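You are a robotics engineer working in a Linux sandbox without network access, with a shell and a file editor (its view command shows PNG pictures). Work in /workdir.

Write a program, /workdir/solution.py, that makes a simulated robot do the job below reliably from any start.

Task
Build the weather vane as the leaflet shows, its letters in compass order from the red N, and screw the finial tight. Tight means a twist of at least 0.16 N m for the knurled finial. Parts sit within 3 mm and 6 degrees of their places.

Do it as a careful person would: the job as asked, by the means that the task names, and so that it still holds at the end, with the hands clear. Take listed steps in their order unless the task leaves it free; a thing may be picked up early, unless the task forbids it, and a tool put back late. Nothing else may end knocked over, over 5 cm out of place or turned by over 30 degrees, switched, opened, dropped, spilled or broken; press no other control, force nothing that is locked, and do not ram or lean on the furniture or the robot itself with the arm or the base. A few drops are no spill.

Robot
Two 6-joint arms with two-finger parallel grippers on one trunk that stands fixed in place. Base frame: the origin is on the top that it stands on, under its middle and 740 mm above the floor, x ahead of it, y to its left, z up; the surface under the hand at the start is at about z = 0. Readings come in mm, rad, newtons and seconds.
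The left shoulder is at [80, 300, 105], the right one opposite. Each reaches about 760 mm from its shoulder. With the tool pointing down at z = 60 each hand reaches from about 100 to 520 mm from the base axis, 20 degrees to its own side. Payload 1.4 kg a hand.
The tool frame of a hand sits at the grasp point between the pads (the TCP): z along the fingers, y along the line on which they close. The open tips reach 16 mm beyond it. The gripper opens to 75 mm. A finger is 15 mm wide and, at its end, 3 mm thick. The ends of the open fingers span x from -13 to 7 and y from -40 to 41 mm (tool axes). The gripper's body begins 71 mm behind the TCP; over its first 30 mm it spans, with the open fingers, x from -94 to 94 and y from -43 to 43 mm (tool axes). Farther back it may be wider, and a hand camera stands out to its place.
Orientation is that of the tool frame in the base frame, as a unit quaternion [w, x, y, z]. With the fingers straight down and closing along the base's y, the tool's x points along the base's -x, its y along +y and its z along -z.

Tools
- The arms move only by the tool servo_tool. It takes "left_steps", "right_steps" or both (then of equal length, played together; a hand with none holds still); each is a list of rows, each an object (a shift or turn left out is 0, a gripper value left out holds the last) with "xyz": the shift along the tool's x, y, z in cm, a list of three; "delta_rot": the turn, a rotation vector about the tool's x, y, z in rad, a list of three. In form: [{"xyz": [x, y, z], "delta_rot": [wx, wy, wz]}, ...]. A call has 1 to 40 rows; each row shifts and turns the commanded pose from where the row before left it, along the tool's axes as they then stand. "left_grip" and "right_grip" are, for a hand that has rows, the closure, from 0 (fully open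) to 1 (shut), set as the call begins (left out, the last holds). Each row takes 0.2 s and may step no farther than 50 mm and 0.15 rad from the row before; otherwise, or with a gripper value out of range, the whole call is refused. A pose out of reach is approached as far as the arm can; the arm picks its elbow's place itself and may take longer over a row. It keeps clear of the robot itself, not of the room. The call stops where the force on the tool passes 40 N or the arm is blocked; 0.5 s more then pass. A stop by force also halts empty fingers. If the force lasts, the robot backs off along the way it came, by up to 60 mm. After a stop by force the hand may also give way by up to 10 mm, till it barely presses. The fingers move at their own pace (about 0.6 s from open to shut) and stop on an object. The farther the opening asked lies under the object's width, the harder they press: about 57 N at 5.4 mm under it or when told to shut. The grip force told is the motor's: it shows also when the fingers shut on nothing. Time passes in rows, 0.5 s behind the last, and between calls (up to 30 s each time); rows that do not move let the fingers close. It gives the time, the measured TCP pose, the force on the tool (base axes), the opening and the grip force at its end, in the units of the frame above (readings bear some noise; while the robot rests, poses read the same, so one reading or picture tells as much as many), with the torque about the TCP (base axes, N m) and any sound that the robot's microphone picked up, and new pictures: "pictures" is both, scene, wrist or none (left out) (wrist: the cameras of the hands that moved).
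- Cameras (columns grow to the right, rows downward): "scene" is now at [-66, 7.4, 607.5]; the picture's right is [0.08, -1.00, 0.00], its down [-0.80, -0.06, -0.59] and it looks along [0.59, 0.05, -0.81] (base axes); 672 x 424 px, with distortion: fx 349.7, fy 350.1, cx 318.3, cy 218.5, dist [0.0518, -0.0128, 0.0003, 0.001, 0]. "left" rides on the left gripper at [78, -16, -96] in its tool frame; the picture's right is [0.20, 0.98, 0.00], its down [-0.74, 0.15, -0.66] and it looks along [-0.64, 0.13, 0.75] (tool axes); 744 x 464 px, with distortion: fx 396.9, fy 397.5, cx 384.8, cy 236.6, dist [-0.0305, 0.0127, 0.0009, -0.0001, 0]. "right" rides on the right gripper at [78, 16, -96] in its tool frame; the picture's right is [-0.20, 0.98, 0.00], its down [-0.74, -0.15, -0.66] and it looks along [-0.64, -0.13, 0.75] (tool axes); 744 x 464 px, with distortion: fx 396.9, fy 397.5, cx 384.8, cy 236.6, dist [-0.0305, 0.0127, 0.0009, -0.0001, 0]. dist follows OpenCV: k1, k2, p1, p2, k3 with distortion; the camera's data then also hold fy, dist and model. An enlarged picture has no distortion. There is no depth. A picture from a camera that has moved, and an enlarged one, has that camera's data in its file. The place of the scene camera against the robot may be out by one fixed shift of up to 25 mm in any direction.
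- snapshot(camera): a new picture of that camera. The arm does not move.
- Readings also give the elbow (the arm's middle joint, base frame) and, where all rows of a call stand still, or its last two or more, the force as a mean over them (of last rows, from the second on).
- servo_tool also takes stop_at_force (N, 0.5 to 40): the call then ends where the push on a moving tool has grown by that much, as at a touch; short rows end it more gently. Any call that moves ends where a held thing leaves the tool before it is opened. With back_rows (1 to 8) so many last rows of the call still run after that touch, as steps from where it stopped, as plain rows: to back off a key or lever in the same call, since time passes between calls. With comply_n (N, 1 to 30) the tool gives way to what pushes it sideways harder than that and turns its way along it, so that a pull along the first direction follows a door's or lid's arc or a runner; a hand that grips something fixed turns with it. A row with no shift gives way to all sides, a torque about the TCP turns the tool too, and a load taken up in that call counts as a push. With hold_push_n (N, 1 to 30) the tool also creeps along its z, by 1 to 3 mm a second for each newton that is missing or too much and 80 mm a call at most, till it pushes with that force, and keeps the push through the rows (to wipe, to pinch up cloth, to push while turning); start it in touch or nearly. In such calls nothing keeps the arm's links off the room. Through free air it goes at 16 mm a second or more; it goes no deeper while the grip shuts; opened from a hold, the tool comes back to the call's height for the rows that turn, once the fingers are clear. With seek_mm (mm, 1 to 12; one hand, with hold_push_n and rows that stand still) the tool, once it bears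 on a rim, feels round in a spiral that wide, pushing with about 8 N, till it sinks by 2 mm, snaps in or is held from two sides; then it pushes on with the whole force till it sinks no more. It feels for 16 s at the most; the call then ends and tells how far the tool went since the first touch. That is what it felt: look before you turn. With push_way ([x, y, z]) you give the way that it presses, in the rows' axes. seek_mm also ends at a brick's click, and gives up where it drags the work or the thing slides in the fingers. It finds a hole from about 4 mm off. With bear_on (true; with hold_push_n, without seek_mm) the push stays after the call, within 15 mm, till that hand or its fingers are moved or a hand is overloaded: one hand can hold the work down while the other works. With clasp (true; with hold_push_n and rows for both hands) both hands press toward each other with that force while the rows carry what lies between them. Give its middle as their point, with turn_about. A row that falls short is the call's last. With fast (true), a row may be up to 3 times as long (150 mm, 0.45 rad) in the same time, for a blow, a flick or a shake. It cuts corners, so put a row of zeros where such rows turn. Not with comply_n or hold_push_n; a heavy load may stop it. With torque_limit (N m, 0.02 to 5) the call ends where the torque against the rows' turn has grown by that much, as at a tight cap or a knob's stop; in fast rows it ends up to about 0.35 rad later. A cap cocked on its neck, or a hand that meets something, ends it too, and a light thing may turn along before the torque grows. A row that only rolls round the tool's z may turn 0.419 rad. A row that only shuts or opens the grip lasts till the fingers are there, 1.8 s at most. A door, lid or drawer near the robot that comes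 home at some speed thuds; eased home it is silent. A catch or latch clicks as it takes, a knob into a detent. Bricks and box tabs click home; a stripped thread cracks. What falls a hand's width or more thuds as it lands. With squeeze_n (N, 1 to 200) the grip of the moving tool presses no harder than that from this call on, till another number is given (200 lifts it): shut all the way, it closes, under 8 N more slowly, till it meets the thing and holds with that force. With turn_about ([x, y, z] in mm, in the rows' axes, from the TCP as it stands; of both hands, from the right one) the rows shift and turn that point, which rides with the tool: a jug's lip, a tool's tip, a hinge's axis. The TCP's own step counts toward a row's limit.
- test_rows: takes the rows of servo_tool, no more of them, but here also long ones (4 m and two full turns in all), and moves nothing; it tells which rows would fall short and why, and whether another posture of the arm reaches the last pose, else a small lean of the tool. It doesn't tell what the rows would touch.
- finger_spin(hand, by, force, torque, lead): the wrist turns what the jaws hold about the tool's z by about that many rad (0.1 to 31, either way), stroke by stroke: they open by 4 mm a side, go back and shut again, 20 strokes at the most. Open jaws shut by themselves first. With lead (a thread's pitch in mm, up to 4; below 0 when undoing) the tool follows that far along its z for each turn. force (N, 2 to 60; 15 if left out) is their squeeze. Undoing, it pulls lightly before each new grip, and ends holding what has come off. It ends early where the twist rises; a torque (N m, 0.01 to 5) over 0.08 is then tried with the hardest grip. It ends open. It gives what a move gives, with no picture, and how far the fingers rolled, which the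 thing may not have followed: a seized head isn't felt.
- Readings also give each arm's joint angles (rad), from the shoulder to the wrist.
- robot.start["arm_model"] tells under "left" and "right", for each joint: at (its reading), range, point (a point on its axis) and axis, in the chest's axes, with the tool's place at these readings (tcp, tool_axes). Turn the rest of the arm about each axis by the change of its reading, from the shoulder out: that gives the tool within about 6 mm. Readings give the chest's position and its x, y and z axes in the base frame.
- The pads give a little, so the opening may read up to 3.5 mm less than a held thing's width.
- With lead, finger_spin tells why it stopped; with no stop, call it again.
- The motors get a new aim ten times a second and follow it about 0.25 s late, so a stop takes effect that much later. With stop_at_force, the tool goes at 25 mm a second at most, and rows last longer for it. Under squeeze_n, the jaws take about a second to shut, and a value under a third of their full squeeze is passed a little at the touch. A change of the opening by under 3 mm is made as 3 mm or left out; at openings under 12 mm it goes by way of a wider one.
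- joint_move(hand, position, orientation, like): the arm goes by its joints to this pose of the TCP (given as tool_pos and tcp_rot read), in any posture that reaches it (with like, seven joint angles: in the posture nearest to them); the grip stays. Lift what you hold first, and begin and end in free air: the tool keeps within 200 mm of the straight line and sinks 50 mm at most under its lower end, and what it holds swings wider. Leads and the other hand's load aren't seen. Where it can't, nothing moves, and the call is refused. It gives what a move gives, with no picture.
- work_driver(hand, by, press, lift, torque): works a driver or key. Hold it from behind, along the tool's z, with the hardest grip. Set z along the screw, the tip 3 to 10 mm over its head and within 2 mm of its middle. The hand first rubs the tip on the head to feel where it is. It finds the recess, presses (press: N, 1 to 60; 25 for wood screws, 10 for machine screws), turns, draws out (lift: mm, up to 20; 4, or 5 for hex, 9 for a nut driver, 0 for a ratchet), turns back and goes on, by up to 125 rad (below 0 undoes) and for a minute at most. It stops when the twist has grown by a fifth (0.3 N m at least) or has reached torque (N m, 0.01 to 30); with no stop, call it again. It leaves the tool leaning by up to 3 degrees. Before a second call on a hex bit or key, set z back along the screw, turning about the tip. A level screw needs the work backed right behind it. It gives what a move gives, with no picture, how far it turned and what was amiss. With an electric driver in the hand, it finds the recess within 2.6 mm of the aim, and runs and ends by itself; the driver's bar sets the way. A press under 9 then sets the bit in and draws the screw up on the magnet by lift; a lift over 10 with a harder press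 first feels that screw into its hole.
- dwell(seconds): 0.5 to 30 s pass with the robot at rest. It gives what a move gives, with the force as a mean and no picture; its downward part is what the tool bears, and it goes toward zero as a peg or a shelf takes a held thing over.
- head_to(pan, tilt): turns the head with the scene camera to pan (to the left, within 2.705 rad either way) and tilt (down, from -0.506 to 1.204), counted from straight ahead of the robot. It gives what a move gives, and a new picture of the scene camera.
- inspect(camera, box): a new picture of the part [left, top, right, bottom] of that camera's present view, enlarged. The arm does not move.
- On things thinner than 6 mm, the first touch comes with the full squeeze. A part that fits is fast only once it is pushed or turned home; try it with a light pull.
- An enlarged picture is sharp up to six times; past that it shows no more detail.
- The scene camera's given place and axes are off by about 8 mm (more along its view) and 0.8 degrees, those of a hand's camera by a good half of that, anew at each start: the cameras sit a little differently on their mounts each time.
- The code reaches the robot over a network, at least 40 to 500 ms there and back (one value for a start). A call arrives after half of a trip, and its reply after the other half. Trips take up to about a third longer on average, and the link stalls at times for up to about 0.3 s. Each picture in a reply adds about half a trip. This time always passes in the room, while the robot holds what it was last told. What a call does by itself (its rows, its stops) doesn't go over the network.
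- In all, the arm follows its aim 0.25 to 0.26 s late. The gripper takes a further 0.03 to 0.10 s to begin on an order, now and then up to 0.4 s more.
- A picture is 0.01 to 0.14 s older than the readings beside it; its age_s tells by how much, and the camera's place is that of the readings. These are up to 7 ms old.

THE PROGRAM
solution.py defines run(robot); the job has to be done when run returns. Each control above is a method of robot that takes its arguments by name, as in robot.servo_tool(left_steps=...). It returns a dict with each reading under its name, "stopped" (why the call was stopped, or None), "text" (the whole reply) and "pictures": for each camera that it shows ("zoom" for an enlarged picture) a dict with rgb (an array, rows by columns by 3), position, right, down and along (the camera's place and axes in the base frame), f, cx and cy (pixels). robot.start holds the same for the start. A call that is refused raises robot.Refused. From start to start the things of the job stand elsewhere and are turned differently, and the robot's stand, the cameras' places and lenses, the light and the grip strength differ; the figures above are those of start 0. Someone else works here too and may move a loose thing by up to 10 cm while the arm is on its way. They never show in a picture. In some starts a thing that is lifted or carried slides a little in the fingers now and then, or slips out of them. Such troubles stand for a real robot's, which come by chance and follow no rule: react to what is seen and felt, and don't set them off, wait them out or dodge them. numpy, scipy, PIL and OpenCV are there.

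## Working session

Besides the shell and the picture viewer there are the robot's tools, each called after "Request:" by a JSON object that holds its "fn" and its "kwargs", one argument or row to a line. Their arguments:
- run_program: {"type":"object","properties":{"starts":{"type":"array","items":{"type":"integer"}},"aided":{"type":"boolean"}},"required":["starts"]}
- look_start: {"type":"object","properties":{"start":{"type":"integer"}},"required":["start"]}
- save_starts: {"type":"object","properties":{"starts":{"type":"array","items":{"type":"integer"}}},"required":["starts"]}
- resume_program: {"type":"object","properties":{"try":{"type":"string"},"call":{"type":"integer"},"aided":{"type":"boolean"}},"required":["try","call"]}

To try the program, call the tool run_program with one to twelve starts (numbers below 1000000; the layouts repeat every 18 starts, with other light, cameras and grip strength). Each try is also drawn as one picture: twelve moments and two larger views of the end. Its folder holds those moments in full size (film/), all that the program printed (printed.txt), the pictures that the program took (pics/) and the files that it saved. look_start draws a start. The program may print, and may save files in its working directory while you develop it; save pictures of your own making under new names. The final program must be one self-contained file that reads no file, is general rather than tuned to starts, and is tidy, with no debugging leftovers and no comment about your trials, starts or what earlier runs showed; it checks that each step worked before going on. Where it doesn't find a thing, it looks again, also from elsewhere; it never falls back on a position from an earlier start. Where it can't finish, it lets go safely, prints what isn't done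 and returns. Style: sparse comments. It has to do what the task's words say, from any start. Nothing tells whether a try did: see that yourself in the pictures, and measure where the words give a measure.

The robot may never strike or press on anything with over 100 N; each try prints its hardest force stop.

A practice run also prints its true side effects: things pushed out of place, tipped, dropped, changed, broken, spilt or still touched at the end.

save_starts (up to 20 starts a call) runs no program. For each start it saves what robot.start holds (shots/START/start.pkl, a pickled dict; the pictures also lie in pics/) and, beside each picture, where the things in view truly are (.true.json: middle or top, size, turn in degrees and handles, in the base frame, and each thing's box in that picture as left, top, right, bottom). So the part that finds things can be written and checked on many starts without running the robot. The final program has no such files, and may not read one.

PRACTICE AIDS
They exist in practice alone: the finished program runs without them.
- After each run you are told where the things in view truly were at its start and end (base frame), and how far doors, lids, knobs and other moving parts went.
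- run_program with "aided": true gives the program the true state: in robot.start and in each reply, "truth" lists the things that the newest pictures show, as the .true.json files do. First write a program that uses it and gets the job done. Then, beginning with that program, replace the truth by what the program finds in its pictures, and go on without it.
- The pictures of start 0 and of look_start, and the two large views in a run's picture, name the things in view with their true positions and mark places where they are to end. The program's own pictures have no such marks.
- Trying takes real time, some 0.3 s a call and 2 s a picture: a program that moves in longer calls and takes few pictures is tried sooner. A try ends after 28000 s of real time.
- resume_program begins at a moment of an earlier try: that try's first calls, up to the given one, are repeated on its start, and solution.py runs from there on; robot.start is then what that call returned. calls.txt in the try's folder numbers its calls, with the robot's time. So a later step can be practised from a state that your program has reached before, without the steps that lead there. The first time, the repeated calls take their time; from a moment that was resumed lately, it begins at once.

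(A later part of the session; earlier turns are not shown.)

```bash
cd /workdir; cat src/l_build.py; cat src/h_bench.py
```

```text
# ---------------------------------------------------------------- the job

EASY, FAIR, PATIENCE = 7.0, 15.0, 8


class Builder(Worker):
    def __init__(self, rig, bench):
        super().__init__(rig, bench)
        self.tight, self.searched, self.round = False, False, 0

    def due(self):
        """The host of the next parts by the leaflet, and their kinds."""
        bench = self.bench
        stack = bench.on(bench.foot)
        for hub in stack:
            riders = [t.kind for t in bench.on(hub)]
            if len(riders) < WAYS.get(hub.kind, 0):
                return hub, [CUP] if hub.kind is HUB3 else [kind for kind in LETTERS if kind not in riders]
        return bench.foot, list(STACK[len(stack):len(stack) + 1])

    def sites(self, kind, host):
        """Where a part of a kind may go on a host; on the foot, that is with any turn about the mast."""
        if host is self.bench.foot:
            seat = self.bench.seat_of(kind)
            entry, way = (MAST_TOP - seat[2, 3], 'screw' if kind is FINIAL else 'slide') if kind in STACK else (PEG, 'peg')
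            return [Site(host, S @ seat, entry, way) for S in turns(24)]
        angles = np.arange(WAYS[host.kind]) * host.kind.period
        for rider in self.bench.on(host):
            at = heading(rider.T[:3, 3])
            if kind is CUP:
                angles = angles[abs(wrap(angles - at)) > 0.5]
            else:
                angles = angles[abs(wrap(angles - at + (LETTERS.index(kind) - LETTERS.index(rider.kind)) * PI / 2)) < 0.5]
        return [Site(host, pose(R=rz(a)) @ SOCKET, PEG, 'peg') for a in angles]

    def overhang(self, kind):
        """What will stand out from the vane by the time that a part of a kind is taken."""
        level = self.bench.seat_of(kind)[2, 3]
        return self.bench.swept([k for k in (CUP, *LETTERS) if self.bench.seat_of(k)[2, 3] <= level and kind not in LETTERS], True)

    def onward_cost(self, part, without=(), early=False):
        """What it would cost to fit a part from where it lies, with its hub turned to suit."""
        bench, kind = self.bench, part.kind
        free = [t for t in bench.fitted() if kind not in STACK and any(s.kind is (HUB3 if kind is CUP else HUB4) for s in t.chain())]
        options = pick_options(bench, part, without, self.overhang(kind) if early else ())
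        return plan_transfer(bench, part, options, self.sites(kind, bench.foot), [*free, *without]).cost

    def risk(self, part):
        """What it will cost to pick a part up once the vane has grown."""
        return pick_cost(pick_options(self.bench, part, extra=self.overhang(part.kind)))

    def clearing(self, kinds):
        """The move, if any is needed, that takes a later part from where the growing vane would shut it in."""
        bench = self.bench
        for part in [t for t in bench.on(None) if t.kind in PARTS and t.kind not in kinds and t.clearings < 2]:
            later = self.risk(part)
            options = pick_options(bench, part) if later > 5.5 else []
            if pick_cost(options) + 1.5 < later:
                plan = plan_put_down(bench, part, options, lambda: self.onward_cost(part, early=True), self.round)
                if plan.cost < np.inf:
                    return plan
        return None

    def choose(self, parts, host):
        """The best next move: straight to the vane, after a turn of the hub, by way of the table, or clearing a neighbour."""
        bench = self.bench
        options = {part: pick_options(bench, part) for part in parts}
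        best = cheaper(plan_transfer(bench, part, options[part], self.sites(part.kind, host)) for part in parts)
        if best.cost > EASY and host is not bench.foot:
            plans = [plan for part in parts for plan in plan_with_turn(bench, part, options[part], self.sites(part.kind, host))]
            for plan in sorted(plans, key=lambda plan: plan.cost)[:8]:
                if plan.cost >= best.cost or not plan.turn:
                    break
                plan.sweep = self.choose_sweep(host, plan.turn)
                plan.cost += max(0.0, plan.sweep.cost - 8) / 2
                best = cheaper([best, plan])
        for part in parts:
            if best.cost > FAIR:
                plan = plan_put_down(bench, part, options[part], lambda: self.onward_cost(part) + 3, self.round)
                best = cheaper([best, plan])
        for part in parts:
            near = [t for t in bench.on(None) if t.kind in PARTS and t.clearings < 3 and t not in parts and norm(t.middle() - part.middle()) < t.solid.radius + 110]
            for other in near if best.cost > FAIR else []:
                cost = self.onward_cost(part, [other])
                if cost + 5 < best.cost:
                    best = cheaper([best, plan_put_down(bench, other, pick_options(bench, other), lambda: cost + 3 + self.risk(other), self.round)])
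        return best

    def choose_sweep(self, hub, turn):
        """Leads a hub through as much of a turn as a hand does well at once."""
        plans = [plan_sweep(self.bench, hub, turn / parts) for parts in (1, 1.5, 2, 3, 4.5) if parts == 1 or abs(turn / parts) > 0.3]
        return min(plans, key=lambda plan: plan.cost + 5 * abs(turn / (plan.turn or 1e-6)))

    def begin(self):
        """Calibrates the hands' cameras, parks the arms and surveys the table."""
        for hand, arm in self.arms.items():
            arm.follow([vec(arm.q[0], -0.35, 1.7, 1.25, 0, 0)], 200)
            arm.sync()
            arm.follow([vec(-0.3 * SIDE[hand], -0.2, 1.9, 1.3, 0, 0)], 200, learn=0.7)
            self.calibrate_camera(arm)
            arm.follow([vec(SIDE[hand], -0.3, 1.5, 1.3, 0, 0), PARK[hand]], 220, learn=0.7)
        self.rig.turn_head(0.0, 0.9)
        self.bench.survey()
        for arm in self.arms.values():
            self.calibrate_arm(arm)

    def deliver(self, arm, host, kinds, wish=None):
        """Takes a held part to the vane if it is due and can get there, and else to the table."""
        bench, part = self.bench, arm.held
        if bench.on(host) and host is not bench.foot:
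            self.find_hub(host, [self.arms[OTHER[arm.hand]]])
        options = [(arm, inv(part.T)[None], vec(arm.width), vec(0), np.eye(4)[None])]
        if wish and wish.site.way == 'lay':
            plan = plan_transfer(bench, part, options, [wish.site])
        else:
            plan = plan_transfer(bench, part, options, self.sites(part.kind, host)) if part.kind in kinds else Plan()
        if plan.cost > (wish.cost if wish else 0) + FAIR:
            plan = cheaper([plan, plan_put_down(bench, part, options, lambda: 8 + min(40, self.onward_cost(part, early=True)), self.round)])
        for tilt in (0.3, 0.7, 1.1, 1.5):
            if plan.cost == np.inf:
                plan = plan_put_down(bench, part, options, lambda: 0.0, self.round, tilt)
        if plan.cost == np.inf:
            raise Trouble(f'there is no place for the {part.kind.name}')
        note('DELIVER', plan.site.way, plan.cost, plan.height)  #dbg
        if plan.site.way == 'lay':
            self.lay(plan)
        else:
            self.place(plan, self.post_watcher(plan))

    def advance(self):
        """Makes the next move; gives False when there is none left."""
        bench = self.bench
        host, kinds = self.due()
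        for arm in self.arms.values():
            if arm.held:
                self.deliver(arm, host, kinds if arm.fumbles < 2 else [])
                return True
        if not kinds:
            return self.finish()
        for part in bench.on(None):
            if part.kind in PARTS and not part.checked:
                self.examine(part)
                return True
        parts = [t for t in bench.on(None) if t.kind in kinds]
        if bench.missing(PARTS) and not (parts and self.searched):
            self.searched = True
            self.look_around()
            if not any(t.kind in kinds for t in bench.on(None)):
                raise Trouble(f'the {kinds[0].name} is not found')
            return True
        plan = host is not bench.foot and self.clearing(kinds) or self.choose(parts, host)
        if plan.cost == np.inf:
            parts[0].checked = False
            raise Trouble(f'no hand gets at the {parts[0].kind.name}')
        note('PLAN', plan.part.kind.name, plan.arm.hand, plan.site.way, plan.cost, plan.width, plan.height, plan.turn / DEG)  #dbg
        if plan.turn:
            self.sweep(host, plan.sweep)
        else:
            plan.part.clearings += plan.part.kind not in kinds
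            if plan.site.way != 'lay':
                self.post_watcher(plan)
            self.pick(plan)
            self.deliver(plan.arm, host, kinds, plan)
        return True

    def finish(self):
        """Screws the finial tight and looks the vane over; gives True if something is left to do."""
        bench = self.bench
        if not self.tight:
            self.screw(bench.on(bench.foot)[-1])
            self.tight = True
        for arm in self.arms.values():
            self.park(arm)
        for hub in bench.on(bench.foot):
            for rider in bench.on(hub):
                rider.checked = False
        bench.review()
        return bool(self.due()[1])

    def get_clear(self, arm):
        """Lets go of nothing but air, and draws a hand back from whatever it is near."""
        if arm.held and arm.opening < arm.width - 4.2:
            self.bench.things.remove(arm.held)
            arm.held = None
        if not arm.held and arm.opening < arm.width + PLAY:
            arm.grip(arm.width + 2 * PLAY)
        if self.bench.obstacles(arm).of_arm(arm.hand, arm.q[None], arm.opening, arm.load())[0] < 12:
            if arm.held:
                over_mast = norm((arm.held.world() - self.bench.foot.T)[:2, 3]) < 8
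                arm.follow(arm.line(shifted(arm.frame.T, max(25, (MAST_TOP + 15 - arm.held.world()[2, 3]) * over_mast) * EZ)), 50)
            else:
                self.back_off(arm)

    def recover(self):
        """Gets the hands clear and looks at everything anew."""
        for step in (self.get_clear, self.park):
            for arm in self.arms.values():
                step(arm)
        self.bench.review()

    def build(self):
        """Works till the vane is complete or nothing gets better; gives what is left undone."""
        troubles, most, failed = 0, 0, None
        for self.round in range(self.round, 150):
            try:
                if self.bench.sight is None:
                    self.begin()
                elif failed:
                    self.recover()
                failed = None
                checkpoint(self)  #dbg
                if not self.advance():
                    return None
            except Exception as trouble:
                note('TROUBLE', trouble if isinstance(trouble, Trouble) else traceback.format_exc())  #dbg
                failed, troubles = str(trouble), troubles + 1
                arm, q = self.rig.aim
                arm.mishaps.append(fk(arm.hand, q))
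                for arm in self.arms.values():
                    arm.fumbles += 1
            count = len(self.bench.fitted())
            most, troubles = max(most, count), troubles * (count <= most)
            if troubles > PATIENCE:
                break
        return failed or 'the moves ran out'

    def give_up(self):
        """Lays down what is held and parks the arms."""
        for arm in self.arms.values():
            for step in (self.get_clear, lambda arm: arm.held and self.deliver(arm, self.bench.foot, []), self.park):
                try:
                    step(arm)
                except Exception as trouble:
                    print(f'The {arm.hand} hand is not clear: {trouble}')


def run(robot):
    robot = Counted(robot)  #dbg
    rig = Rig(robot)
    builder = Builder(rig, Bench(rig))
    why = builder.build()
    if why:
        builder.give_up()
        undone = Counter(PARTS) - Counter(t.kind for t in builder.bench.fitted())
        print(f'Stopped: {why}.')
        print('Not fitted:', ', '.join(kind.name for kind in undone.elements()) or 'nothing', '- the finial is', 'tight.' if builder.tight else 'not tight.')
    else:
        print('The weather vane is built and its finial is tight.')
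    note('END', why, rig.reply['time_s'])  #dbg


# ---------------------------------------------------------------- what is known about the table

PARK = {hand: vec(1.75 * s, 0.1, 1.15, 1.35, 0, 0) for hand, s in SIDE.items()}
BASES = np.vstack([POLE[:2]] + [beads(BASE[hand] + (0, s * y, 0), BASE[hand] + (0, s * y, z), r)
                                for hand, s in SIDE.items() for y, z, r in ((-70, 1, 48), (0, 160, 62), (60, 260, 70))])
STANDING_KINDS = HUB3, HUB4, LONG_SLEEVE, BRASS_SLEEVE, LETTER_RACK, CUP_RACK
FAMILIES = [HUB4, LONG_SLEEVE, LONG_SLEEVE], [FISH], [FINIAL, BRASS_SLEEVE, *LETTERS[1:]], LETTERS[:1], [HUB3, CUP, CUP, CUP]
SHIFTING, PLANTED = (2, 2, 0.01, 0.01, 0.01, 0.01), (0.4, 0.4, 0.01, 0.01, 0.01, 0.01)
SEATED, PEGGED = (0.3, 0.3, 0.4, 1, 1, 4), (0.3, 0.3, 0.4, 1, 1, 2)
SOCKET, SAG = pose((SOCKET_R, 0, HUB_HEIGHT)), pose((0.2, 0, 0.4), ry(2.3 * DEG))


class Bench:
    def __init__(self, rig):
        self.rig, self.things, self.foot, self.wall, self.sight = rig, [], Thing(FOOT, pose()), 700.0, None
        self.ghosts = []

    def on(self, host):
        return sorted((t for t in self.things if t.parent is host), key=lambda t: t.T[2, 3])

    def obstacles(self, arm, without=(), alone=False, extra=()):
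        """What an arm has to keep clear of; alone takes the other arm to be out of the way."""
        other = self.rig.arms[OTHER[arm.hand]]
        big = [POLE, beads(BASE[other.hand], BASE[other.hand] + 130 * EZ, 25)] + [other.balls()] * (not alone)
        big += [beads(self.foot.T[:3, 3], apply(self.foot.T, MAST_TOP * EZ), 25)] * (not arm.fixes)
        return Obstacles(np.vstack([t.balls() for t in self.things if t not in without and not (t is arm.held and t.parent)] + list(extra)), np.vstack(big), self.wall)

    def fitted(self):
        return [t for t in self.things if t is not self.foot and self.foot in t.chain()]

    def seat_of(self, kind):
        """Where the next part of a kind sits on the foot, apart from its turn about the mast."""
        if kind not in STACK:
            return pose(SEATS[STACK.index(HUB3 if kind is CUP else HUB4)] * EZ) @ SOCKET
        return pose(SEATS[STACK.index(kind, min(2, len(self.on(self.foot))) * (kind is LONG_SLEEVE))] * EZ)

    def swept(self, kinds, to_come=False):
        """Balls that cover wherever parts of some kinds may swing to on the vane: the fitted ones, or also those to come."""
        kinds = set(kinds) if to_come else set(kinds) & {t.kind for t in self.fitted()}
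        rings = {(round(norm(P[:2]) / 7) * 7, round(P[2] / 7) * 7) for kind in kinds for P in apply(self.seat_of(kind), kind.balls[:, :3])}
        return [np.c_[ring(r, z, r // 2 + 3) + self.foot.T[:3, 3], np.full(r // 2 + 3, 6)] for r, z in rings]

    def table_view(self):
        rig = self.rig
        u = np.clip(rig.pixels('scene', np.array([(x, y, 0) for x in (50, 730) for y in (-560, 560)])), 0, rig.size('scene'))
        low, high = u.min(0), u.max(0)
        half = rig.size('scene') / 2 * rig.lenses['scene']['f'] / 1100
        counts = np.ceil((high - low - 12) / (2 * half - 12)).astype(int)
        return stitch([rig.enlarge('scene', vec(x, y), half) for x, y in zip(*grid(*map(np.linspace, low + half, high - half, counts)))])

    def missing(self, kinds):
        kinds = list(kinds)
        for thing in self.things:
            if thing.kind in kinds:
                kinds.remove(thing.kind)
        return kinds

    def hunt(self, sight):
        for leaning, least in ((False, 0.66), (True, 0.45)):
            for kinds in FAMILIES:
                self.things += sight.hunt(self.missing(kinds), self.things, BASES, leaning, least, self.ghosts * (sight is self.sight))

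    def find_foot(self, sight):
        view, foot = sight.view, self.foot
        for seed in sight.seeds(sight.colours['green'] & (sight.table > 0) & ~sight.mask(self.leaflet_balls()), 30, 1):
            foot.T = pose(view.on_level(seed, 12) * (1, 1, 0))
            Fit([sight.silhouettes('green')], [foot], search=25, reaches=WIDE_REACHES, loose={foot: (30, 30, 20, 1.2, 1.2, 1)})
            foot.quality = Fit([view], [foot], reaches=(2.5, 1.5, 1), loose={foot: (9, 9, 9, 1.2, 1.2, 1)}).support()

    def leaflet_balls(self):
        return np.vstack([BASES] + [t.balls() for t in self.things if t.kind is LEAFLET])

    def survey(self):
        whole = self.rig.enlarge('scene', vec(0, 0), self.rig.size('scene'))
        view = self.table_view()
        keep_survey(whole, view)  #dbg
        self.interpret(whole, view)

    def interpret(self, whole, view):
        """Finds everything on the table, and corrects the scene camera by it."""
        self.things = [self.foot]
        self.find_foot(Sight(view, 760))
        calibrate_scene(view, [self.foot], 45)
        self.wall = find_wall(whole)
        self.sight = Sight(view, self.wall)
        self.things.append(find_leaflet(whole, self.wall))
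        self.things += find_racks(self.sight, self.things, BASES, LETTERS)
        self.hunt(self.sight)
        flat = [t for t in self.things if t is self.foot or t.kind in STANDING_KINDS and t.T[2, 2] > 0.999 and t.quality > 0.55]
        pixels = {t: view.project(t.middle()) for t in self.things if t not in flat}
        calibrate_scene(view, flat, 4)
        for thing, u in pixels.items():
            thing.T = shifted(thing.T, view.on_level(u, thing.middle()[2]) - thing.middle())
        for thing in flat:
            thing.T = pose(thing.T[:3, 3] * (1, 1, 0), rz(heading(thing.T[:3, 0])))
        for thing in self.things:
            thing.checked = thing in flat or thing.kind in LETTERS
        show('survey', [view], self.things)  #dbg

    def review(self):
        """Checks what is known against new pictures, forgets what has gone, and hunts for what is missing."""
        view, foot = self.table_view(), self.foot
        self.sight = sight = Sight(view, self.wall)
        if sight.fill(foot, self.things[1:]) < 0.8 or Fit([view], [foot], reaches=(2, 1.2), others=self.things, loose={foot: SHIFTING}).support() < 0.5:
            self.find_foot(sight)
            foot.T = pose(view.on_level(view.project(foot.T[:3, 3]), 0))
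            Fit([view], [foot], reaches=(3, 2, 1.2), others=self.things, loose={foot: SHIFTING})
        close = self.rig.look('scene', apply(foot.T, np.vstack([ring(110, z, 8) for z in (80, 260)])), 10)
        for part in self.on(foot):
            if part.kind in (HUB3, HUB4, FISH):
                self.find_turn(part, [close], PI)
        for thing in [t for t in self.things[2:] if t.parent is None or isinstance(t.parent, Thing) and not t.checked]:
            others = [t for t in self.things if t is not thing and norm(t.middle() - thing.middle()) < 400]
            fit = Fit([close if thing.parent else view], [thing], 4, (2.5, 1.8, 1.2), 200, others=others, loose={thing: (2, 2, 0.5, 1, 1, 2)})
            shown = fit.seen() > 0.35 * fit.outlines[0].whole
            note('review', thing.kind.name, fit.support(), shown, sight.fill(thing, others))  #dbg
            faults = (fit.support() < 0.42) + (sight.fill(thing, others) < 0.25)
            if shown and faults > (thing.parent is not None):
                self.things.remove(thing)
            elif thing.parent:
                thing.checked = True
            elif shown:
                thing.disturbed = False
            fit.undo()
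        if sum(t.kind.colour == 'wood' for t in self.things) < 2:
            self.things = [t for t in self.things if t.kind.colour != 'wood']
            self.things += find_racks(sight, self.things, BASES, self.missing(LETTERS))
        for rack in [t for t in self.things if t.kind is LETTER_RACK]:
            self.things += letters_in(sight, rack.T, self.missing(LETTERS))
        self.hunt(sight)
        show('review', [view], self.things)  #dbg

    def plant(self):
        """Measures where the foot stands: a push on the mast may have moved it."""
        foot, found = self.foot, []
        view = self.rig.look('scene', apply(foot.T, ring(68, 8, 12)), 30)
        for search in (0, 30):
            fit = Fit([view], [foot], search, (3, 2, 1.2, 0.8), 300, others=self.things, loose={foot: SHIFTING})
            found.append((fit.support() * (fit.seen() > 100), foot.T))
            fit.undo()
            if found[-1][0] > 0.7:
                break
        support, T = max(found, key=lambda f: f[0])
        note('plant', [f[0] for f in found], fit.seen(), (T - foot.T)[:2, 3])  #dbg
        if support > 0.55:
            foot.T = T

    def reseat(self):
        """Puts what is on the vane at its seat; a hub that is loaded on one side tips that way."""
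        for part, seat in zip(self.on(self.foot), SEATS[:-1]):
            R, load = rz(heading(part.T[:3, 0])), np.zeros(3)
            for rider in self.on(part):
                at = heading(rider.T[:3, 3])
                rider.T = pose(R=rz(at - wrap(at, part.kind.period))) @ SOCKET @ SAG
                load += R @ rider.T[:3, 0]
            part.T = pose(seat * EZ, rot(1.5 * DEG * np.cross(EZ, load) / max(1.0, norm(load))) @ R)

    def mounted(self, part, riders=False):
        """A part of the vane with what bears it, and how far a fit may move each of them."""
        self.reseat()
        bodies = part.chain()
        bodies += [t for hub in bodies[-2:-1] for t in self.on(hub) if riders and t is not part]
        return bodies, {body: (PLANTED, SEATED, PEGGED)[len(body.chain()) - 1] for body in bodies}

    def find_turn(self, part, views, span):
        """Finds how a part, with what it carries, is turned on the mast; the views may be a little off."""
        self.reseat()
        start, bodies = part.T, [part] + self.on(part)
        fixed = [t for t in [self.foot] + self.fitted() if t not in bodies]
        angles = np.arange(-span, span + 0.01, 0.04)
        scores = np.zeros(len(angles))
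        for view in views:
            mm = norm(part.middle() - view.frame.world()[:3, 3]) / view.f
            scale, reach = max(1, round(0.9 / mm)), 2 if view.frame is self.rig.scene else 6
            red = np.log(view.smooth[..., 0] + 8) - np.log(view.smooth[..., 1] + 8) > 0.8
            round_parts = [Outline(view, t, fixed + bodies, 90) for t in fixed if t is self.foot or t.kind in ROUND]
            frame = sum(o.scores(scale, reach) for o in round_parts)
            for k, angle in enumerate(angles):
                part.T = start @ pose(R=rz(angle))
                outlines = [Outline(view, body, fixed + bodies, 90, body is part) for body in bodies]
                total = frame + sum(o.scores(scale, reach) for o in outlines)
                scores[k] += total.max() - frame.max() - 0.16 * sum(o.weight.sum() for o in outlines)
                for o in [o for o in outlines if o.body.kind.colour == 'red']:
                    u = np.clip(view.project(o.body.balls()[:, :3]), 0, view.size - 1).astype(int)
                    scores[k] += 0.3 * o.weight.sum() * red[u[:, 1], u[:, 0]].mean()
            part.T = start
        best = angles[np.argmax(scores - 0.04 * np.ptp(scores) * abs(angles))]
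        part.T = start @ pose(R=rz(best))
        note('turn', part.kind.name, best / DEG, max(scores), np.median(scores))  #dbg
```

```bash
cd /workdir; cat src/b_solid.py src/c_parts.py; cat dev/hooks.py; cat dev/und.py; cat dev/t_gauge.py; cat dev/res.sh
```

```text
# ---------------------------------------------------------------- solids

class Piece:
    """A convex piece: its planes, and its edges with the normals on either side."""

    def __init__(self, points):
        points = np.asarray(points, float)
        hull = ConvexHull(points)
        self.points = points[hull.vertices]
        self.planes = hull.equations[np.unique(np.round(hull.equations, 4), axis=0, return_index=True)[1]]
        self.centre = (self.points.min(0) + self.points.max(0)) / 2
        self.radius = float(np.linalg.norm(self.points - self.centre, axis=1).max())
        f, k = np.nonzero(hull.neighbors > np.arange(len(hull.simplices))[:, None])
        na, nb = hull.equations[f, :3], hull.equations[hull.neighbors[f, k], :3]
        bent = (na * nb).sum(1) < 0.99995
        a, b = points[hull.simplices[f, (k + 1) % 3]], points[hull.simplices[f, (k + 2) % 3]]
        self.edges = a[bent], b[bent], na[bent], nb[bent]

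    def depth(self, P):
        return (P @ self.planes[:, :3].T + self.planes[:, 3]).max(1)


def box(centre, size, R=np.eye(3)):
    corners = np.array([(x, y, z) for x in (-1, 1) for y in (-1, 1) for z in (-1, 1)]) * size / 2
    return Piece(corners @ R.T + centre)


def ring(r, z, n):
    a = np.arange(n) * 2 * PI / n
    r = r * (1 + 0.25 * (PI / n) ** 2)
    return np.c_[r * np.cos(a), r * np.sin(a), np.full(n, float(z))]


def lathe(profile, n=32, T=np.eye(4)):
    return Piece(apply(T, np.vstack([ring(r, z, n) for r, z in profile])))


def rod(x0, x1, z, r):
    return lathe([(r, x0), (r, x1)], 20, pose((0, 0, z), ry(PI / 2)))


def plate(outline, thick):
    return Piece([(x, y, z) for x, z in outline for y in (-thick / 2, thick / 2)])


def stroke(a, b, width, thick):
    a, b = vec(*a), vec(*b)
    t = unit(b - a)
    n = vec(-t[1], t[0]) * width / 2
    return plate([a - n, a + n, b + n, b - n], thick)


class Solid:
    """Convex pieces, plus outlines (points, normal) drawn on their faces, such as the mouths of holes."""

    def __init__(self, pieces, marks=(), step=1.2):
        self.pieces = pieces
        self.points = np.vstack([p.points for p in pieces])
        self.centre = (self.points.min(0) + self.points.max(0)) / 2
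        self.radius = float(np.linalg.norm(self.points - self.centre, axis=1).max())
        sets = [p.edges + (np.full(len(p.edges[0]), i),) for i, p in enumerate(pieces)]
        for loop, n in marks:
            loop = np.asarray(loop, float)
            owner = int(np.argmin([abs(p.depth(loop).max()) for p in pieces]))
            n = np.broadcast_to(n, loop.shape)
            sets.append((loop, np.roll(loop, 1, 0), n, n, np.full(len(loop), owner)))
        a, b, na, nb, owner = (np.concatenate(x) for x in zip(*sets))
        length = np.linalg.norm(b - a, axis=1)
        count = np.maximum(1, np.round(length / step)).astype(int)
        e = np.repeat(np.arange(len(a)), count)
        s = (np.arange(len(e)) - np.repeat(np.cumsum(count) - count, count) + 0.5) / count[e]
        P = a[e] + (b - a)[e] * s[:, None]
        keep = np.ones(len(P), bool)
        for i, p in enumerate(pieces):
            keep &= (owner[e] == i) | (p.depth(P) > 0.05)
        e = e[keep]
        self.P, self.tangent = P[keep], ((b - a) / length[:, None])[e]
        self.na, self.nb, self.owner, self.length = na[e], nb[e], owner[e], (length / count)[e]
        bend = (self.na * self.nb).sum(1)
        self.sharp = (bend < 0.75) | (bend > 0.99999)
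        self.exact = np.ones(len(e), bool)
        self.da, self.db = (self.na * self.P).sum(1), (self.nb * self.P).sum(1)

    def edges_from(self, eye):
        """Indices of the edge points that face an eye, and which of them lie on the outline."""
        fa, fb = self.na @ eye > self.da, self.nb @ eye > self.db
        rim = fa != fb
        i = np.nonzero((rim | (self.sharp & fa)) & self.exact)[0]
        return i, rim[i]

    def hides(self, eye, P, owner=None, grow=-0.05):
        hidden = np.zeros(len(P), bool)
        D = eye - P
        dd = (D * D).sum(1)

        def near(c, r):
            t = np.clip(((c - P) * D).sum(1) / dd, 0, 1)
            return ((P + D * t[:, None] - c) ** 2).sum(1) < (r + max(grow, 0)) ** 2

        if not near(self.centre, self.radius).any():
            return hidden
        for k, p in enumerate(self.pieces):
            test = near(p.centre, p.radius) & ~hidden
            if owner is not None:
                test &= owner != k
            i = np.nonzero(test)[0]
            if len(i):
                out = P[i] @ p.planes[:, :3].T + p.planes[:, 3] - grow
                rate = D[i] @ p.planes[:, :3].T + 1e-9
                t = -out / rate
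                hidden[i] = np.where(rate < 0, t, 0).max(1) < np.where(rate > 0, t, 1).min(1)
        return hidden


# ---------------------------------------------------------------- the parts (mm; origin on the bore or peg, at the seat)

MAST_TOP, COLLAR, BORE = 252.0, 30.0, 4.4
HUB_HEIGHT, SOCKET_R, PEG = 22.0, 21.3, 18.0
RACK_SEATS = [vec(-20, y, 32) for y in (-96, -32, 32, 96)]


def drum(r, z0, z1, bevel=0.6, n=40):
    return lathe([(r - bevel, z0), (r, z0 + bevel), (r, z1 - bevel), (r - bevel, z1)], n)


def square(centre, width):
    return np.array([(-1, -1, 0), (1, -1, 0), (1, 1, 0), (-1, 1, 0)]) * width / 2 + centre


def beads(a, b, r):
    """Balls (x, y, z, radius) along a line: the shape that is kept clear of."""
    n = int(norm(vec(*b) - a) / max(r, 4.0)) + 2
    return np.c_[np.linspace(a, b, n), np.full(n, float(r))]


def bore_marks(height):
    return [(ring(BORE, height, 24), EZ), (ring(BORE, 0, 24), -EZ)]


def pegged(width):
    peg = Piece([(x * w, y * w, z) for x in (-1, 1) for y in (-1, 1) for w, z in ((4, 0), (4, 2 - PEG), (2.5, -PEG))])
    return [box((0, 0, 7), vec(width, width, 14)), peg], [beads((0, 0, 6.5), (0, 0, 7.5), 7.5), beads((0, 0, -4), (0, 0, -14), 4.6)]


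class Kind:
    def __init__(self, name, colour, pieces, balls, marks=(), step=1.2):
        self.name, self.colour = name, colour
        self.solid = Solid(pieces, marks, step)
        self.balls = np.vstack(balls).astype(float)


def make_sleeve(name, colour, height):
    return Kind(name, colour, [drum(9, 0, height)], [beads((0, 0, 8), (0, 0, height - 8), 9.5)], bore_marks(height))


def make_hub(name, colour, ways):
    turns = [rz(k * 2 * PI / ways) for k in range(ways)]
    pieces = [drum(14.5, 0, HUB_HEIGHT)] + [box(R @ vec(SOCKET_R, 0, 11), vec(14.6, 14.6, HUB_HEIGHT), R) for R in turns]
    marks = bore_marks(HUB_HEIGHT) + [(square(vec(SOCKET_R, 0, HUB_HEIGHT), 8.7) @ R.T, EZ) for R in turns]
    balls = [beads(R @ vec(r, 0, 7), R @ vec(r, 0, 15), 8.3) for R in turns for r in (7, SOCKET_R)]
    return Kind(name, colour, pieces, balls, marks)


def make_letter(name, colour, *lines):
    pieces, balls = pegged(12.6)
    pieces.append(rod(6.3, 85, 7, 3))
    balls.append(beads((10, 0, 7), (82, 0, 7), 3))
    for line in lines:
        for a, b in zip(line, line[1:]):
            pieces.append(stroke(a, b, 5, 4))
            balls.append(beads((a[0], 0, a[1]), (b[0], 0, b[1]), 2.8))
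    return Kind(name, colour, pieces, balls)


def make_cup():
    pieces, balls = pegged(12.3)
    bowl = pose((56.8, 3, 7), rx(PI / 2))
    pieces += [rod(6.1, 36.3, 7, 3), lathe([(21 * math.cos(a), 21 * math.sin(a)) for a in np.linspace(0, 1.5, 9)], 32, bowl)]
    balls += [beads((9, 0, 7), (36, 0, 7), 3), [(56.8, -6, 7, 12)],
              np.c_[apply(bowl, ring(16.5, 4, 14)), np.full(14, 5)], np.c_[apply(bowl, ring(11, 11, 8)), np.full(8, 5.5)]]
    return Kind('wind cup', 'steel', pieces, balls, [(apply(bowl, ring(19.9, 0, 40)), EY)])


def make_fish():
    def both(points):
        return [(x, 13 + s * z) for x, z in points for s in (1, -1)]

    pieces = [drum(10, 0, 26), rod(-24, 77, 13, 3), plate(both([(77, 12), (106, 0.1)]), 5),
              plate(both([(-23.5, 3), (-31, 11), (-53, 18), (-79.5, 14), (-104, 2.7)]), 1.8),
              plate(both([(-104, 2.7), (-124, 17)]), 1.8)]
    balls = [beads((0, 0, 8), (0, 0, 18), 10.5), beads((-120, 0, 13), (-13, 0, 13), 3), beads((13, 0, 13), (103, 0, 13), 3)]
    for s in (1, -1):
        for line in ([(-32, 8), (-53, 15), (-79, 11), (-97, 3)], [(-111, 4), (-122, 14)], [(79, 9), (95, 2)]):
            balls += [beads((a[0], 0, 13 + s * a[1]), (b[0], 0, 13 + s * b[1]), 3) for a, b in zip(line, line[1:])]
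    return Kind('fish pointer', 'copper', pieces, balls, bore_marks(26), 1.6)


def make_finial():
    pieces = [drum(8, 0, 5, 0.5, 32), lathe([(13.4, 5.4), (14, 6), (14, 15.8), (13.4, 16.4), (5, 19)], 40),
              lathe([(5, 19), (3.2, 22.3)], 20), lathe([(3.2, 22.3), (6.1, 25), (6.7, 27), (6, 29), (2.8, 34.2)], 20),
              lathe([(2.8, 34.2), (0.9, 42)], 12)]
    balls = [np.c_[ring(8.5, 11, 10), np.full(10, 6)], [(0, 0, 7, 8), (0, 0, 27, 7), (0, 0, 34, 3), (0, 0, 39, 3)]]
    return Kind('finial', 'brass', pieces, balls, [(ring(4.3, 0, 24), -EZ)], 1.0)


def make_foot():
    pieces = [lathe([(68, 3), (68, 10.8), (66.8, 12), (17, 21.6)], 96), lathe([(17, 21.6), (17, COLLAR)], 40),
              lathe([(4, COLLAR), (4, 241), (3.8, 250.2), (2.6, MAST_TOP)], 24)]
    thread = [(ring(r, z, 24), unit(ring(1, 0, 24))) for r, z in ((4, 241.1), (3.8, 250.1))]
    balls = [np.c_[ring(r, z, n), np.full(n, 9)] for r, z, n in ((61, 6, 36), (45, 8, 24), (30, 11, 16), (10, 22, 6))]
    return Kind('foot', 'green', pieces, balls + [beads((0, 0, COLLAR), (0, 0, MAST_TOP - 3), 4.2)], thread * 2, 2.0)


def make_rack(name, seats, posts):
    pieces = [box((0, 0, 6), vec(100, 250, 12))] + [box((x, y, 22), vec(14.6, 14.6, 20)) for x, y, _ in seats]
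    balls = [beads((x, -119, 5.5), (x, 119, 5.5), 7.5) for x in np.linspace(-44, 44, 11)]
    balls += [beads((x, y, 17), (x, y, 25), 8.3) for x, y, _ in seats]
    for x, y in posts:
        pieces += [lathe(profile, 20, pose((x, y, 0))) for profile in ([(10, 12), (10, 22)], [(3.7, 22), (3.7, 44)])]
        balls += [[(x, y, 15, 11)], beads((x, y, 26), (x, y, 41), 4)]
    return Kind(name, 'wood', pieces, balls, [(square(seat, 8.7), EZ) for seat in seats] * 2, 2.5)


def make_leaflet():
    lean = pose(R=ry(30 * DEG))
    balls = [beads(apply(lean, (6, -205, z)), apply(lean, (6, 205, z)), 10) for z in np.arange(6, 297, 14)]
    balls += [beads(apply(lean, (8, y, z)), (150, y, z * 0.866), 12) for y in (-198, 198) for z in np.arange(12, 290, 18)]
    border = apply(lean, [(0, -202, 10), (0, 202, 10), (0, 202, 262), (0, -202, 262)])
    return Kind('leaflet', 'paper', [box(apply(lean, (1, 0, 149.5)), vec(2, 419, 297), lean[:3, :3])], balls, [(border, -lean[:3, 0])], 4)


def make_base_plate():
    rim = [ring(9.3, z, 16) + (25.2 * s, 90 * t, 0) for s in (1, -1) for t in (1, -1) for z in (0.8, 1)]
    return Solid([Piece(np.vstack(rim))], [(ring(2.7, 1, 12) + (19.5, y, 0), EZ) for y in (-89.7, -49.7, 49.7, 89.7)])


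S_HALF = [(10.5, 11), (4.4, 15.5), (-3.7, 15.5), (-10, 12), (-11, 6.5), (-7.5, 2)]
LONG_SLEEVE, BRASS_SLEEVE = make_sleeve('long sleeve', 'dark', 50), make_sleeve('brass sleeve', 'brass', 40)
HUB4, HUB3 = make_hub('four-way hub', 'dark', 4), make_hub('three-way hub', 'steel', 3)
CUP, FISH, FINIAL, FOOT = make_cup(), make_fish(), make_finial(), make_foot()
LETTER_RACK, CUP_RACK = make_rack('letter rack', RACK_SEATS, []), make_rack('cup rack', [vec(-20, y, 32) for y in (-100, -34, 32)], [(20, 103)])
STACK = LONG_SLEEVE, HUB4, LONG_SLEEVE, HUB3, BRASS_SLEEVE, FISH, FINIAL
SEATS, WAYS = COLLAR + np.cumsum([0, 50, HUB_HEIGHT, 50, HUB_HEIGHT, 40, 27.5]), {HUB4: 4, HUB3: 3}
ROUND = LONG_SLEEVE, BRASS_SLEEVE, FINIAL
LEAFLET, BASE_PLATE = make_leaflet(), make_base_plate()
# clockwise as seen from above
LETTERS = [make_letter('north letter', 'red', [(57.7, 44.6), (57.7, 11.8), (82.3, 44.6), (82.3, 11.8)]),
           make_letter('east letter', 'brass', [(67.7 + 11.8 * math.cos(a), 28 + 16 * math.sin(a)) for a in np.arange(13) * PI / 6],
                       [(53.4, 10.8), (82, 45.2)]),
           make_letter('south letter', 'brass', [(69 + x, 28.3 + z) for x, z in S_HALF + [(-x, -z) for x, z in S_HALF[::-1]]]),
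           make_letter('west letter', 'brass', [(55.2, 44.6), (68.7, 12.2), (82.2, 44.6)])]
PARTS = [*STACK, *LETTERS, CUP, CUP, CUP]


def tipped(*ups):
    """Attitudes that bring these directions of a part to the top."""
    return [Rot.align_vectors([EZ], [unit(up)])[0].as_matrix() for up in ups]


def any_way_up(n):
    z, a = (np.arange(n) + 0.5) * 2 / n - 1, np.arange(n) * 2.39996
    return tipped(*np.c_[np.sqrt(1 - z * z) * np.cos(a), np.sqrt(1 - z * z) * np.sin(a), z])


# how each kind comes to rest on the table, how it may lean on other things, and the turn after which it looks the same
for kinds, rests, leans, period in (
        ([LONG_SLEEVE, BRASS_SLEEVE], tipped(EZ, EX), tipped((1, 0, 0.4)), PI),
        ([HUB4], tipped(EZ), any_way_up(60)[26:], PI / 2),
        ([HUB3], tipped(EZ), any_way_up(60)[26:], 2 * PI / 3),
        ([CUP], tipped((0.2, 1, 0), (-0.04, -1, 0)), any_way_up(90), 2 * PI),
        ([FISH], tipped((0.04, 0, 1), (0.04, 0, -1), (0.07, 1, 0), (0.07, -1, 0)), tipped(*[(x, math.cos(a), math.sin(a)) for x in (-0.17, 0, 0.17) for a in np.arange(12) * PI / 6]), 2 * PI),
        ([FINIAL], tipped(EX, EZ), tipped((1, 0, -0.5), (1, 0, 0.5), (1, 0, 1)), 2 * PI),
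        (LETTERS, tipped(EY, -EY), any_way_up(60), 2 * PI),
        ([LETTER_RACK, CUP_RACK, FOOT, LEAFLET], tipped(EZ), [], 2 * PI)):
    for kind in kinds:
        kind.rests, kind.leans, kind.period = rests, leans, period

import pickle, time, os, traceback
_T0=time.time(); _N=[0]; _LOG=[None]; _RIG=[None]; _CALLS=[0]
def _fmt(x):
    if isinstance(x,np.ndarray): return '['+' '.join(_fmt(v) for v in x)+']'
    if isinstance(x,(float,np.floating)): return f'{x:.2f}'.rstrip('0').rstrip('.') if abs(x)<10 else f'{x:.1f}'.rstrip('0').rstrip('.')
    if isinstance(x,(list,tuple)): return '('+' '.join(_fmt(v) for v in x)+')'
    return str(x)
def note(*a):
    if a[0]=='move' and not MOVES: return
    if _LOG[0] is None: _LOG[0]=open('log.txt','w')
    print(f'{time.time()-_T0:.0f}s c{_CALLS[0]} i{_N[0]}',*map(_fmt,a),file=_LOG[0],flush=True)
SHOW=True; MOVES=False
def show(tag,views,bodies):
    if SHOW:
        ims=[]
        for view in views:
            im=(255*(view.rgb[:,:,::-1]/255.)**0.75).astype(np.uint8)
            for b in bodies:
                o=Outline(view,b,bodies,220); o.match(0.6)
                if not len(o.P): continue
                r=o.misses()[0]; good=(o.found>0)&(abs(r)<0.3+0.9*o.mm)
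                for u,g in zip(o.u,good): cv2.circle(im,tuple(np.int32(u*8)),9,(0,200,0) if g else (255,0,255),-1,cv2.LINE_AA,3)
            ims.append(im if len(views)==1 else cv2.resize(im,(640,400),interpolation=cv2.INTER_AREA))
        cv2.imwrite(f'i{_N[0]:03d}_{tag}.jpg',np.hstack(ims),[1,80])
    _N[0]+=1
class Counted:
    def __init__(s,robot): s.r=robot; s.start=robot.start; s.Refused=robot.Refused
    def __getattr__(s,n):
        def f(**k):
            _CALLS[0]+=1
            return getattr(s.r,n)(**k)
        return f
BOSS = Kind('boss', 'copper', [drum(10, 0, 26)], [beads((0, 0, 8), (0, 0, 18), 10.5)])
ALLKINDS={k.name:k for k in [LONG_SLEEVE,BRASS_SLEEVE,HUB4,HUB3,CUP,FISH,FINIAL,FOOT,LETTER_RACK,CUP_RACK,LEAFLET,BOSS]+LETTERS}
def checkpoint(w,extra=None):
    rig,b=w.rig,w.bench; frames=b.things+[a.frame for a in rig.arms.values()]
    st=dict(calls=_CALLS[0],wall=b.wall,head=rig.head.T,scene=rig.scene.T,lenses={n:{k:v for k,v in l.items() if k in('rgb','f','cx','cy','dist')} for n,l in rig.lenses.items()},extra=extra,
        things=[(t.kind.name,t.T,frames.index(t.parent) if t.parent else None,{k:getattr(t,k) for k in ('quality','checked','disturbed','clearings')}) for t in b.things],round=w.round,tight=w.tight,
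        arms={h:dict(mishaps=a.mishaps,fumbles=a.fumbles,fixes=a.fixes,bias=a.bias,lag=a.lag,way=a.way,order=a.order,mount=a.mount.T,held=b.things.index(a.held) if a.held else None,width=a.width) for h,a in rig.arms.items()})
    for l in st['lenses'].values(): l['rgb']=l['rgb'].shape
    pickle.dump(st,open(f'ck{_CALLS[0]}.pkl','wb')); note('CHECKPOINT',_CALLS[0])
def restore(robot,path):
    global _T0; _T0=time.time()
    st=pickle.load(open(path,'rb')); _CALLS[0]=st['calls']
    fake=dict(position=[0,0,0],right=EX,down=EY,along=EZ)
    robot.start=dict(robot.start); robot.start['pictures']={n:dict(fake,**dict(l,rgb=np.zeros(l['rgb'],np.uint8))) for n,l in st['lenses'].items()}
    rig=Rig(robot); b=Bench(rig); w=(Builder if 'Builder' in globals() else Worker)(rig,b); b.wall=st['wall']; rig.head.T=st['head']; rig.scene.T=st['scene']
    b.things=[Thing(ALLKINDS[n],T) for n,T,_,_ in st['things']]; frames=b.things+[a.frame for a in rig.arms.values()]; b.foot=b.things[0]
    for t,(_,_,p,q) in zip(b.things,st['things']): t.parent=None if p is None else frames[p]; t.__dict__.update(q)
    for h,a in rig.arms.items():
        s=st['arms'][h]; a.bias=s.get('bias',np.zeros(6)); a.fixes,a.lag,a.way,a.order,a.mount.T=s['fixes'] if 'fixes' in s else [(q,fk(h,q+e)) for q,e in s['errors']],s['lag'],s['way'],s['order'],s['mount']
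        a.held=None if s['held'] is None else b.things[s['held']]; a.width=s['width']; a.mishaps=s.get('mishaps',[]); a.fumbles=s.get('fumbles',0); a.update()
    w.round=st['round']; w.tight=st.get('tight',False); w.searched=True; L=pickle.load(open(os.path.dirname(path)+'/survey.pkl','rb')); pickle.dump(L,open('survey.pkl','wb')); q=L[1]
    b.sight=Sight(View(cv2.imdecode(q[0],1),q[1],q[2],rig.scene),b.wall)
    return w,st['extra']
def keep_survey(whole,view):
    if not os.path.exists('survey.pkl'): pickle.dump([(cv2.imencode('.png',v.rgb)[1],v.f,v.centre,v.frame.parent.T) for v in (whole,view)],open('survey.pkl','wb'))
def _statics():
    L=[]
    for k in ALLKINDS.values(): L+=[k,k.solid]
    return L+[FINGERS[1],FINGERS[-1],BODIES['left'],BODIES['right'],TABLE]+LINKS
_SAVED={}
class _P(pickle.Pickler):
    def persistent_id(s,o):
        if id(o) in s.ids: return ('s',s.ids[id(o)])
        if isinstance(o,type) and globals().get(o.__name__) is o: return ('c',o.__name__)
        if isinstance(o,(Counted,Sight)): return ('n',)
        if isinstance(o,np.ndarray) and o.ndim==3 and o.size>50000:
            if o.dtype!=np.uint8: return ('n',)
            key=(o.shape,int(o[::7,::7].sum()))
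            if key not in _SAVED: _SAVED[key]=len(_SAVED); cv2.imwrite(f'm/p{_SAVED[key]}.png',o,[16,1])
            return ('i',_SAVED[key])
def dump(*a):
    if not SHOW: return
    os.makedirs('m',exist_ok=True)
    with open(f'm/{_N[0]}.pkl','wb') as f:
        p=_P(f); p.ids={id(o):k for k,o in enumerate(_statics())}; p.dump(a)
def undump(d,n):
    import glob
    d=glob.glob(f'/workdir/runs/{d}*')[0]; S=_statics()
    class U(pickle.Unpickler):
        def persistent_load(s,p):
            if p[0]=='s': return S[p[1]]
            if p[0]=='c': return globals()[p[1]]
            if p[0]=='i': return cv2.imread(f'{d}/m/p{p[1]}.png')
    a=U(open(f'{d}/m/{n}.pkl','rb')).load()
    for v in list(a[2])+[c[0] for c in a[6]]: v.__init__(v.rgb,v.f,v.centre,v.frame,v.blockers,v.inner)
    for r in a[0].arms.values():
        if not hasattr(r,'fixes'): r.fixes=[(q,fk(r.hand,q+e)) for q,e in r.errors]; r.bias=np.zeros(6)
    return a
exec(open('/workdir/dev/vis.py').read()); exec(open('/workdir/dev/hooks.py').read())
SHOW=False
def note(*a): print(*map(_fmt,a))
exec(open('/workdir/dev/und.py').read())
run=sys.argv[1]; ims=[]
for n in sys.argv[2:]:
    new=n.endswith('n'); n=int(n.rstrip('n'))
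    w,arms,views,bodies,loose,search,context=undump(run,n); part,host=bodies[:2]
    w.views_of=lambda *a:views
    for a in arms: a.learn=lambda:None
    if host is w.bench.foot: site=min(w.sites(part.kind,host),key=lambda s:apart(s.goal(),part.world())[1])
    else: site=min(w.sites(part.kind,host),key=lambda s:apart(s.goal(),part.world())[0])
    print('--',n); w.gauge(Plan(part=part,site=site),arms,search,new)
    ims+=[draw(v,bodies+arms[0].fingers) for v in views]+[np.zeros((9,9,3),np.uint8)]*(3-len(views))
mont(ims,3,sc=0.7)
#!/bin/bash
# res.sh RUN CALL [extra python]: builds a solution that resumes from a checkpoint
d=$(ls -d /workdir/runs/$1*)
cat > /tmp/resume.py <<EOT
import traceback
$3
def run(robot):
    w,_=restore(Counted(robot),'$d/ck$2.pkl'); rig=w.rig
    try: ${4:-w.build()}
    except Exception: note('CRASH',traceback.format_exc())
    note('END',[t.kind.name[:4] for t in w.bench.things if isinstance(t.parent,Thing)],rig.reply['time_s'])
EOT
cd /workdir; ./build.sh /tmp/resume.py; python -c "import solution" && basename $d
```

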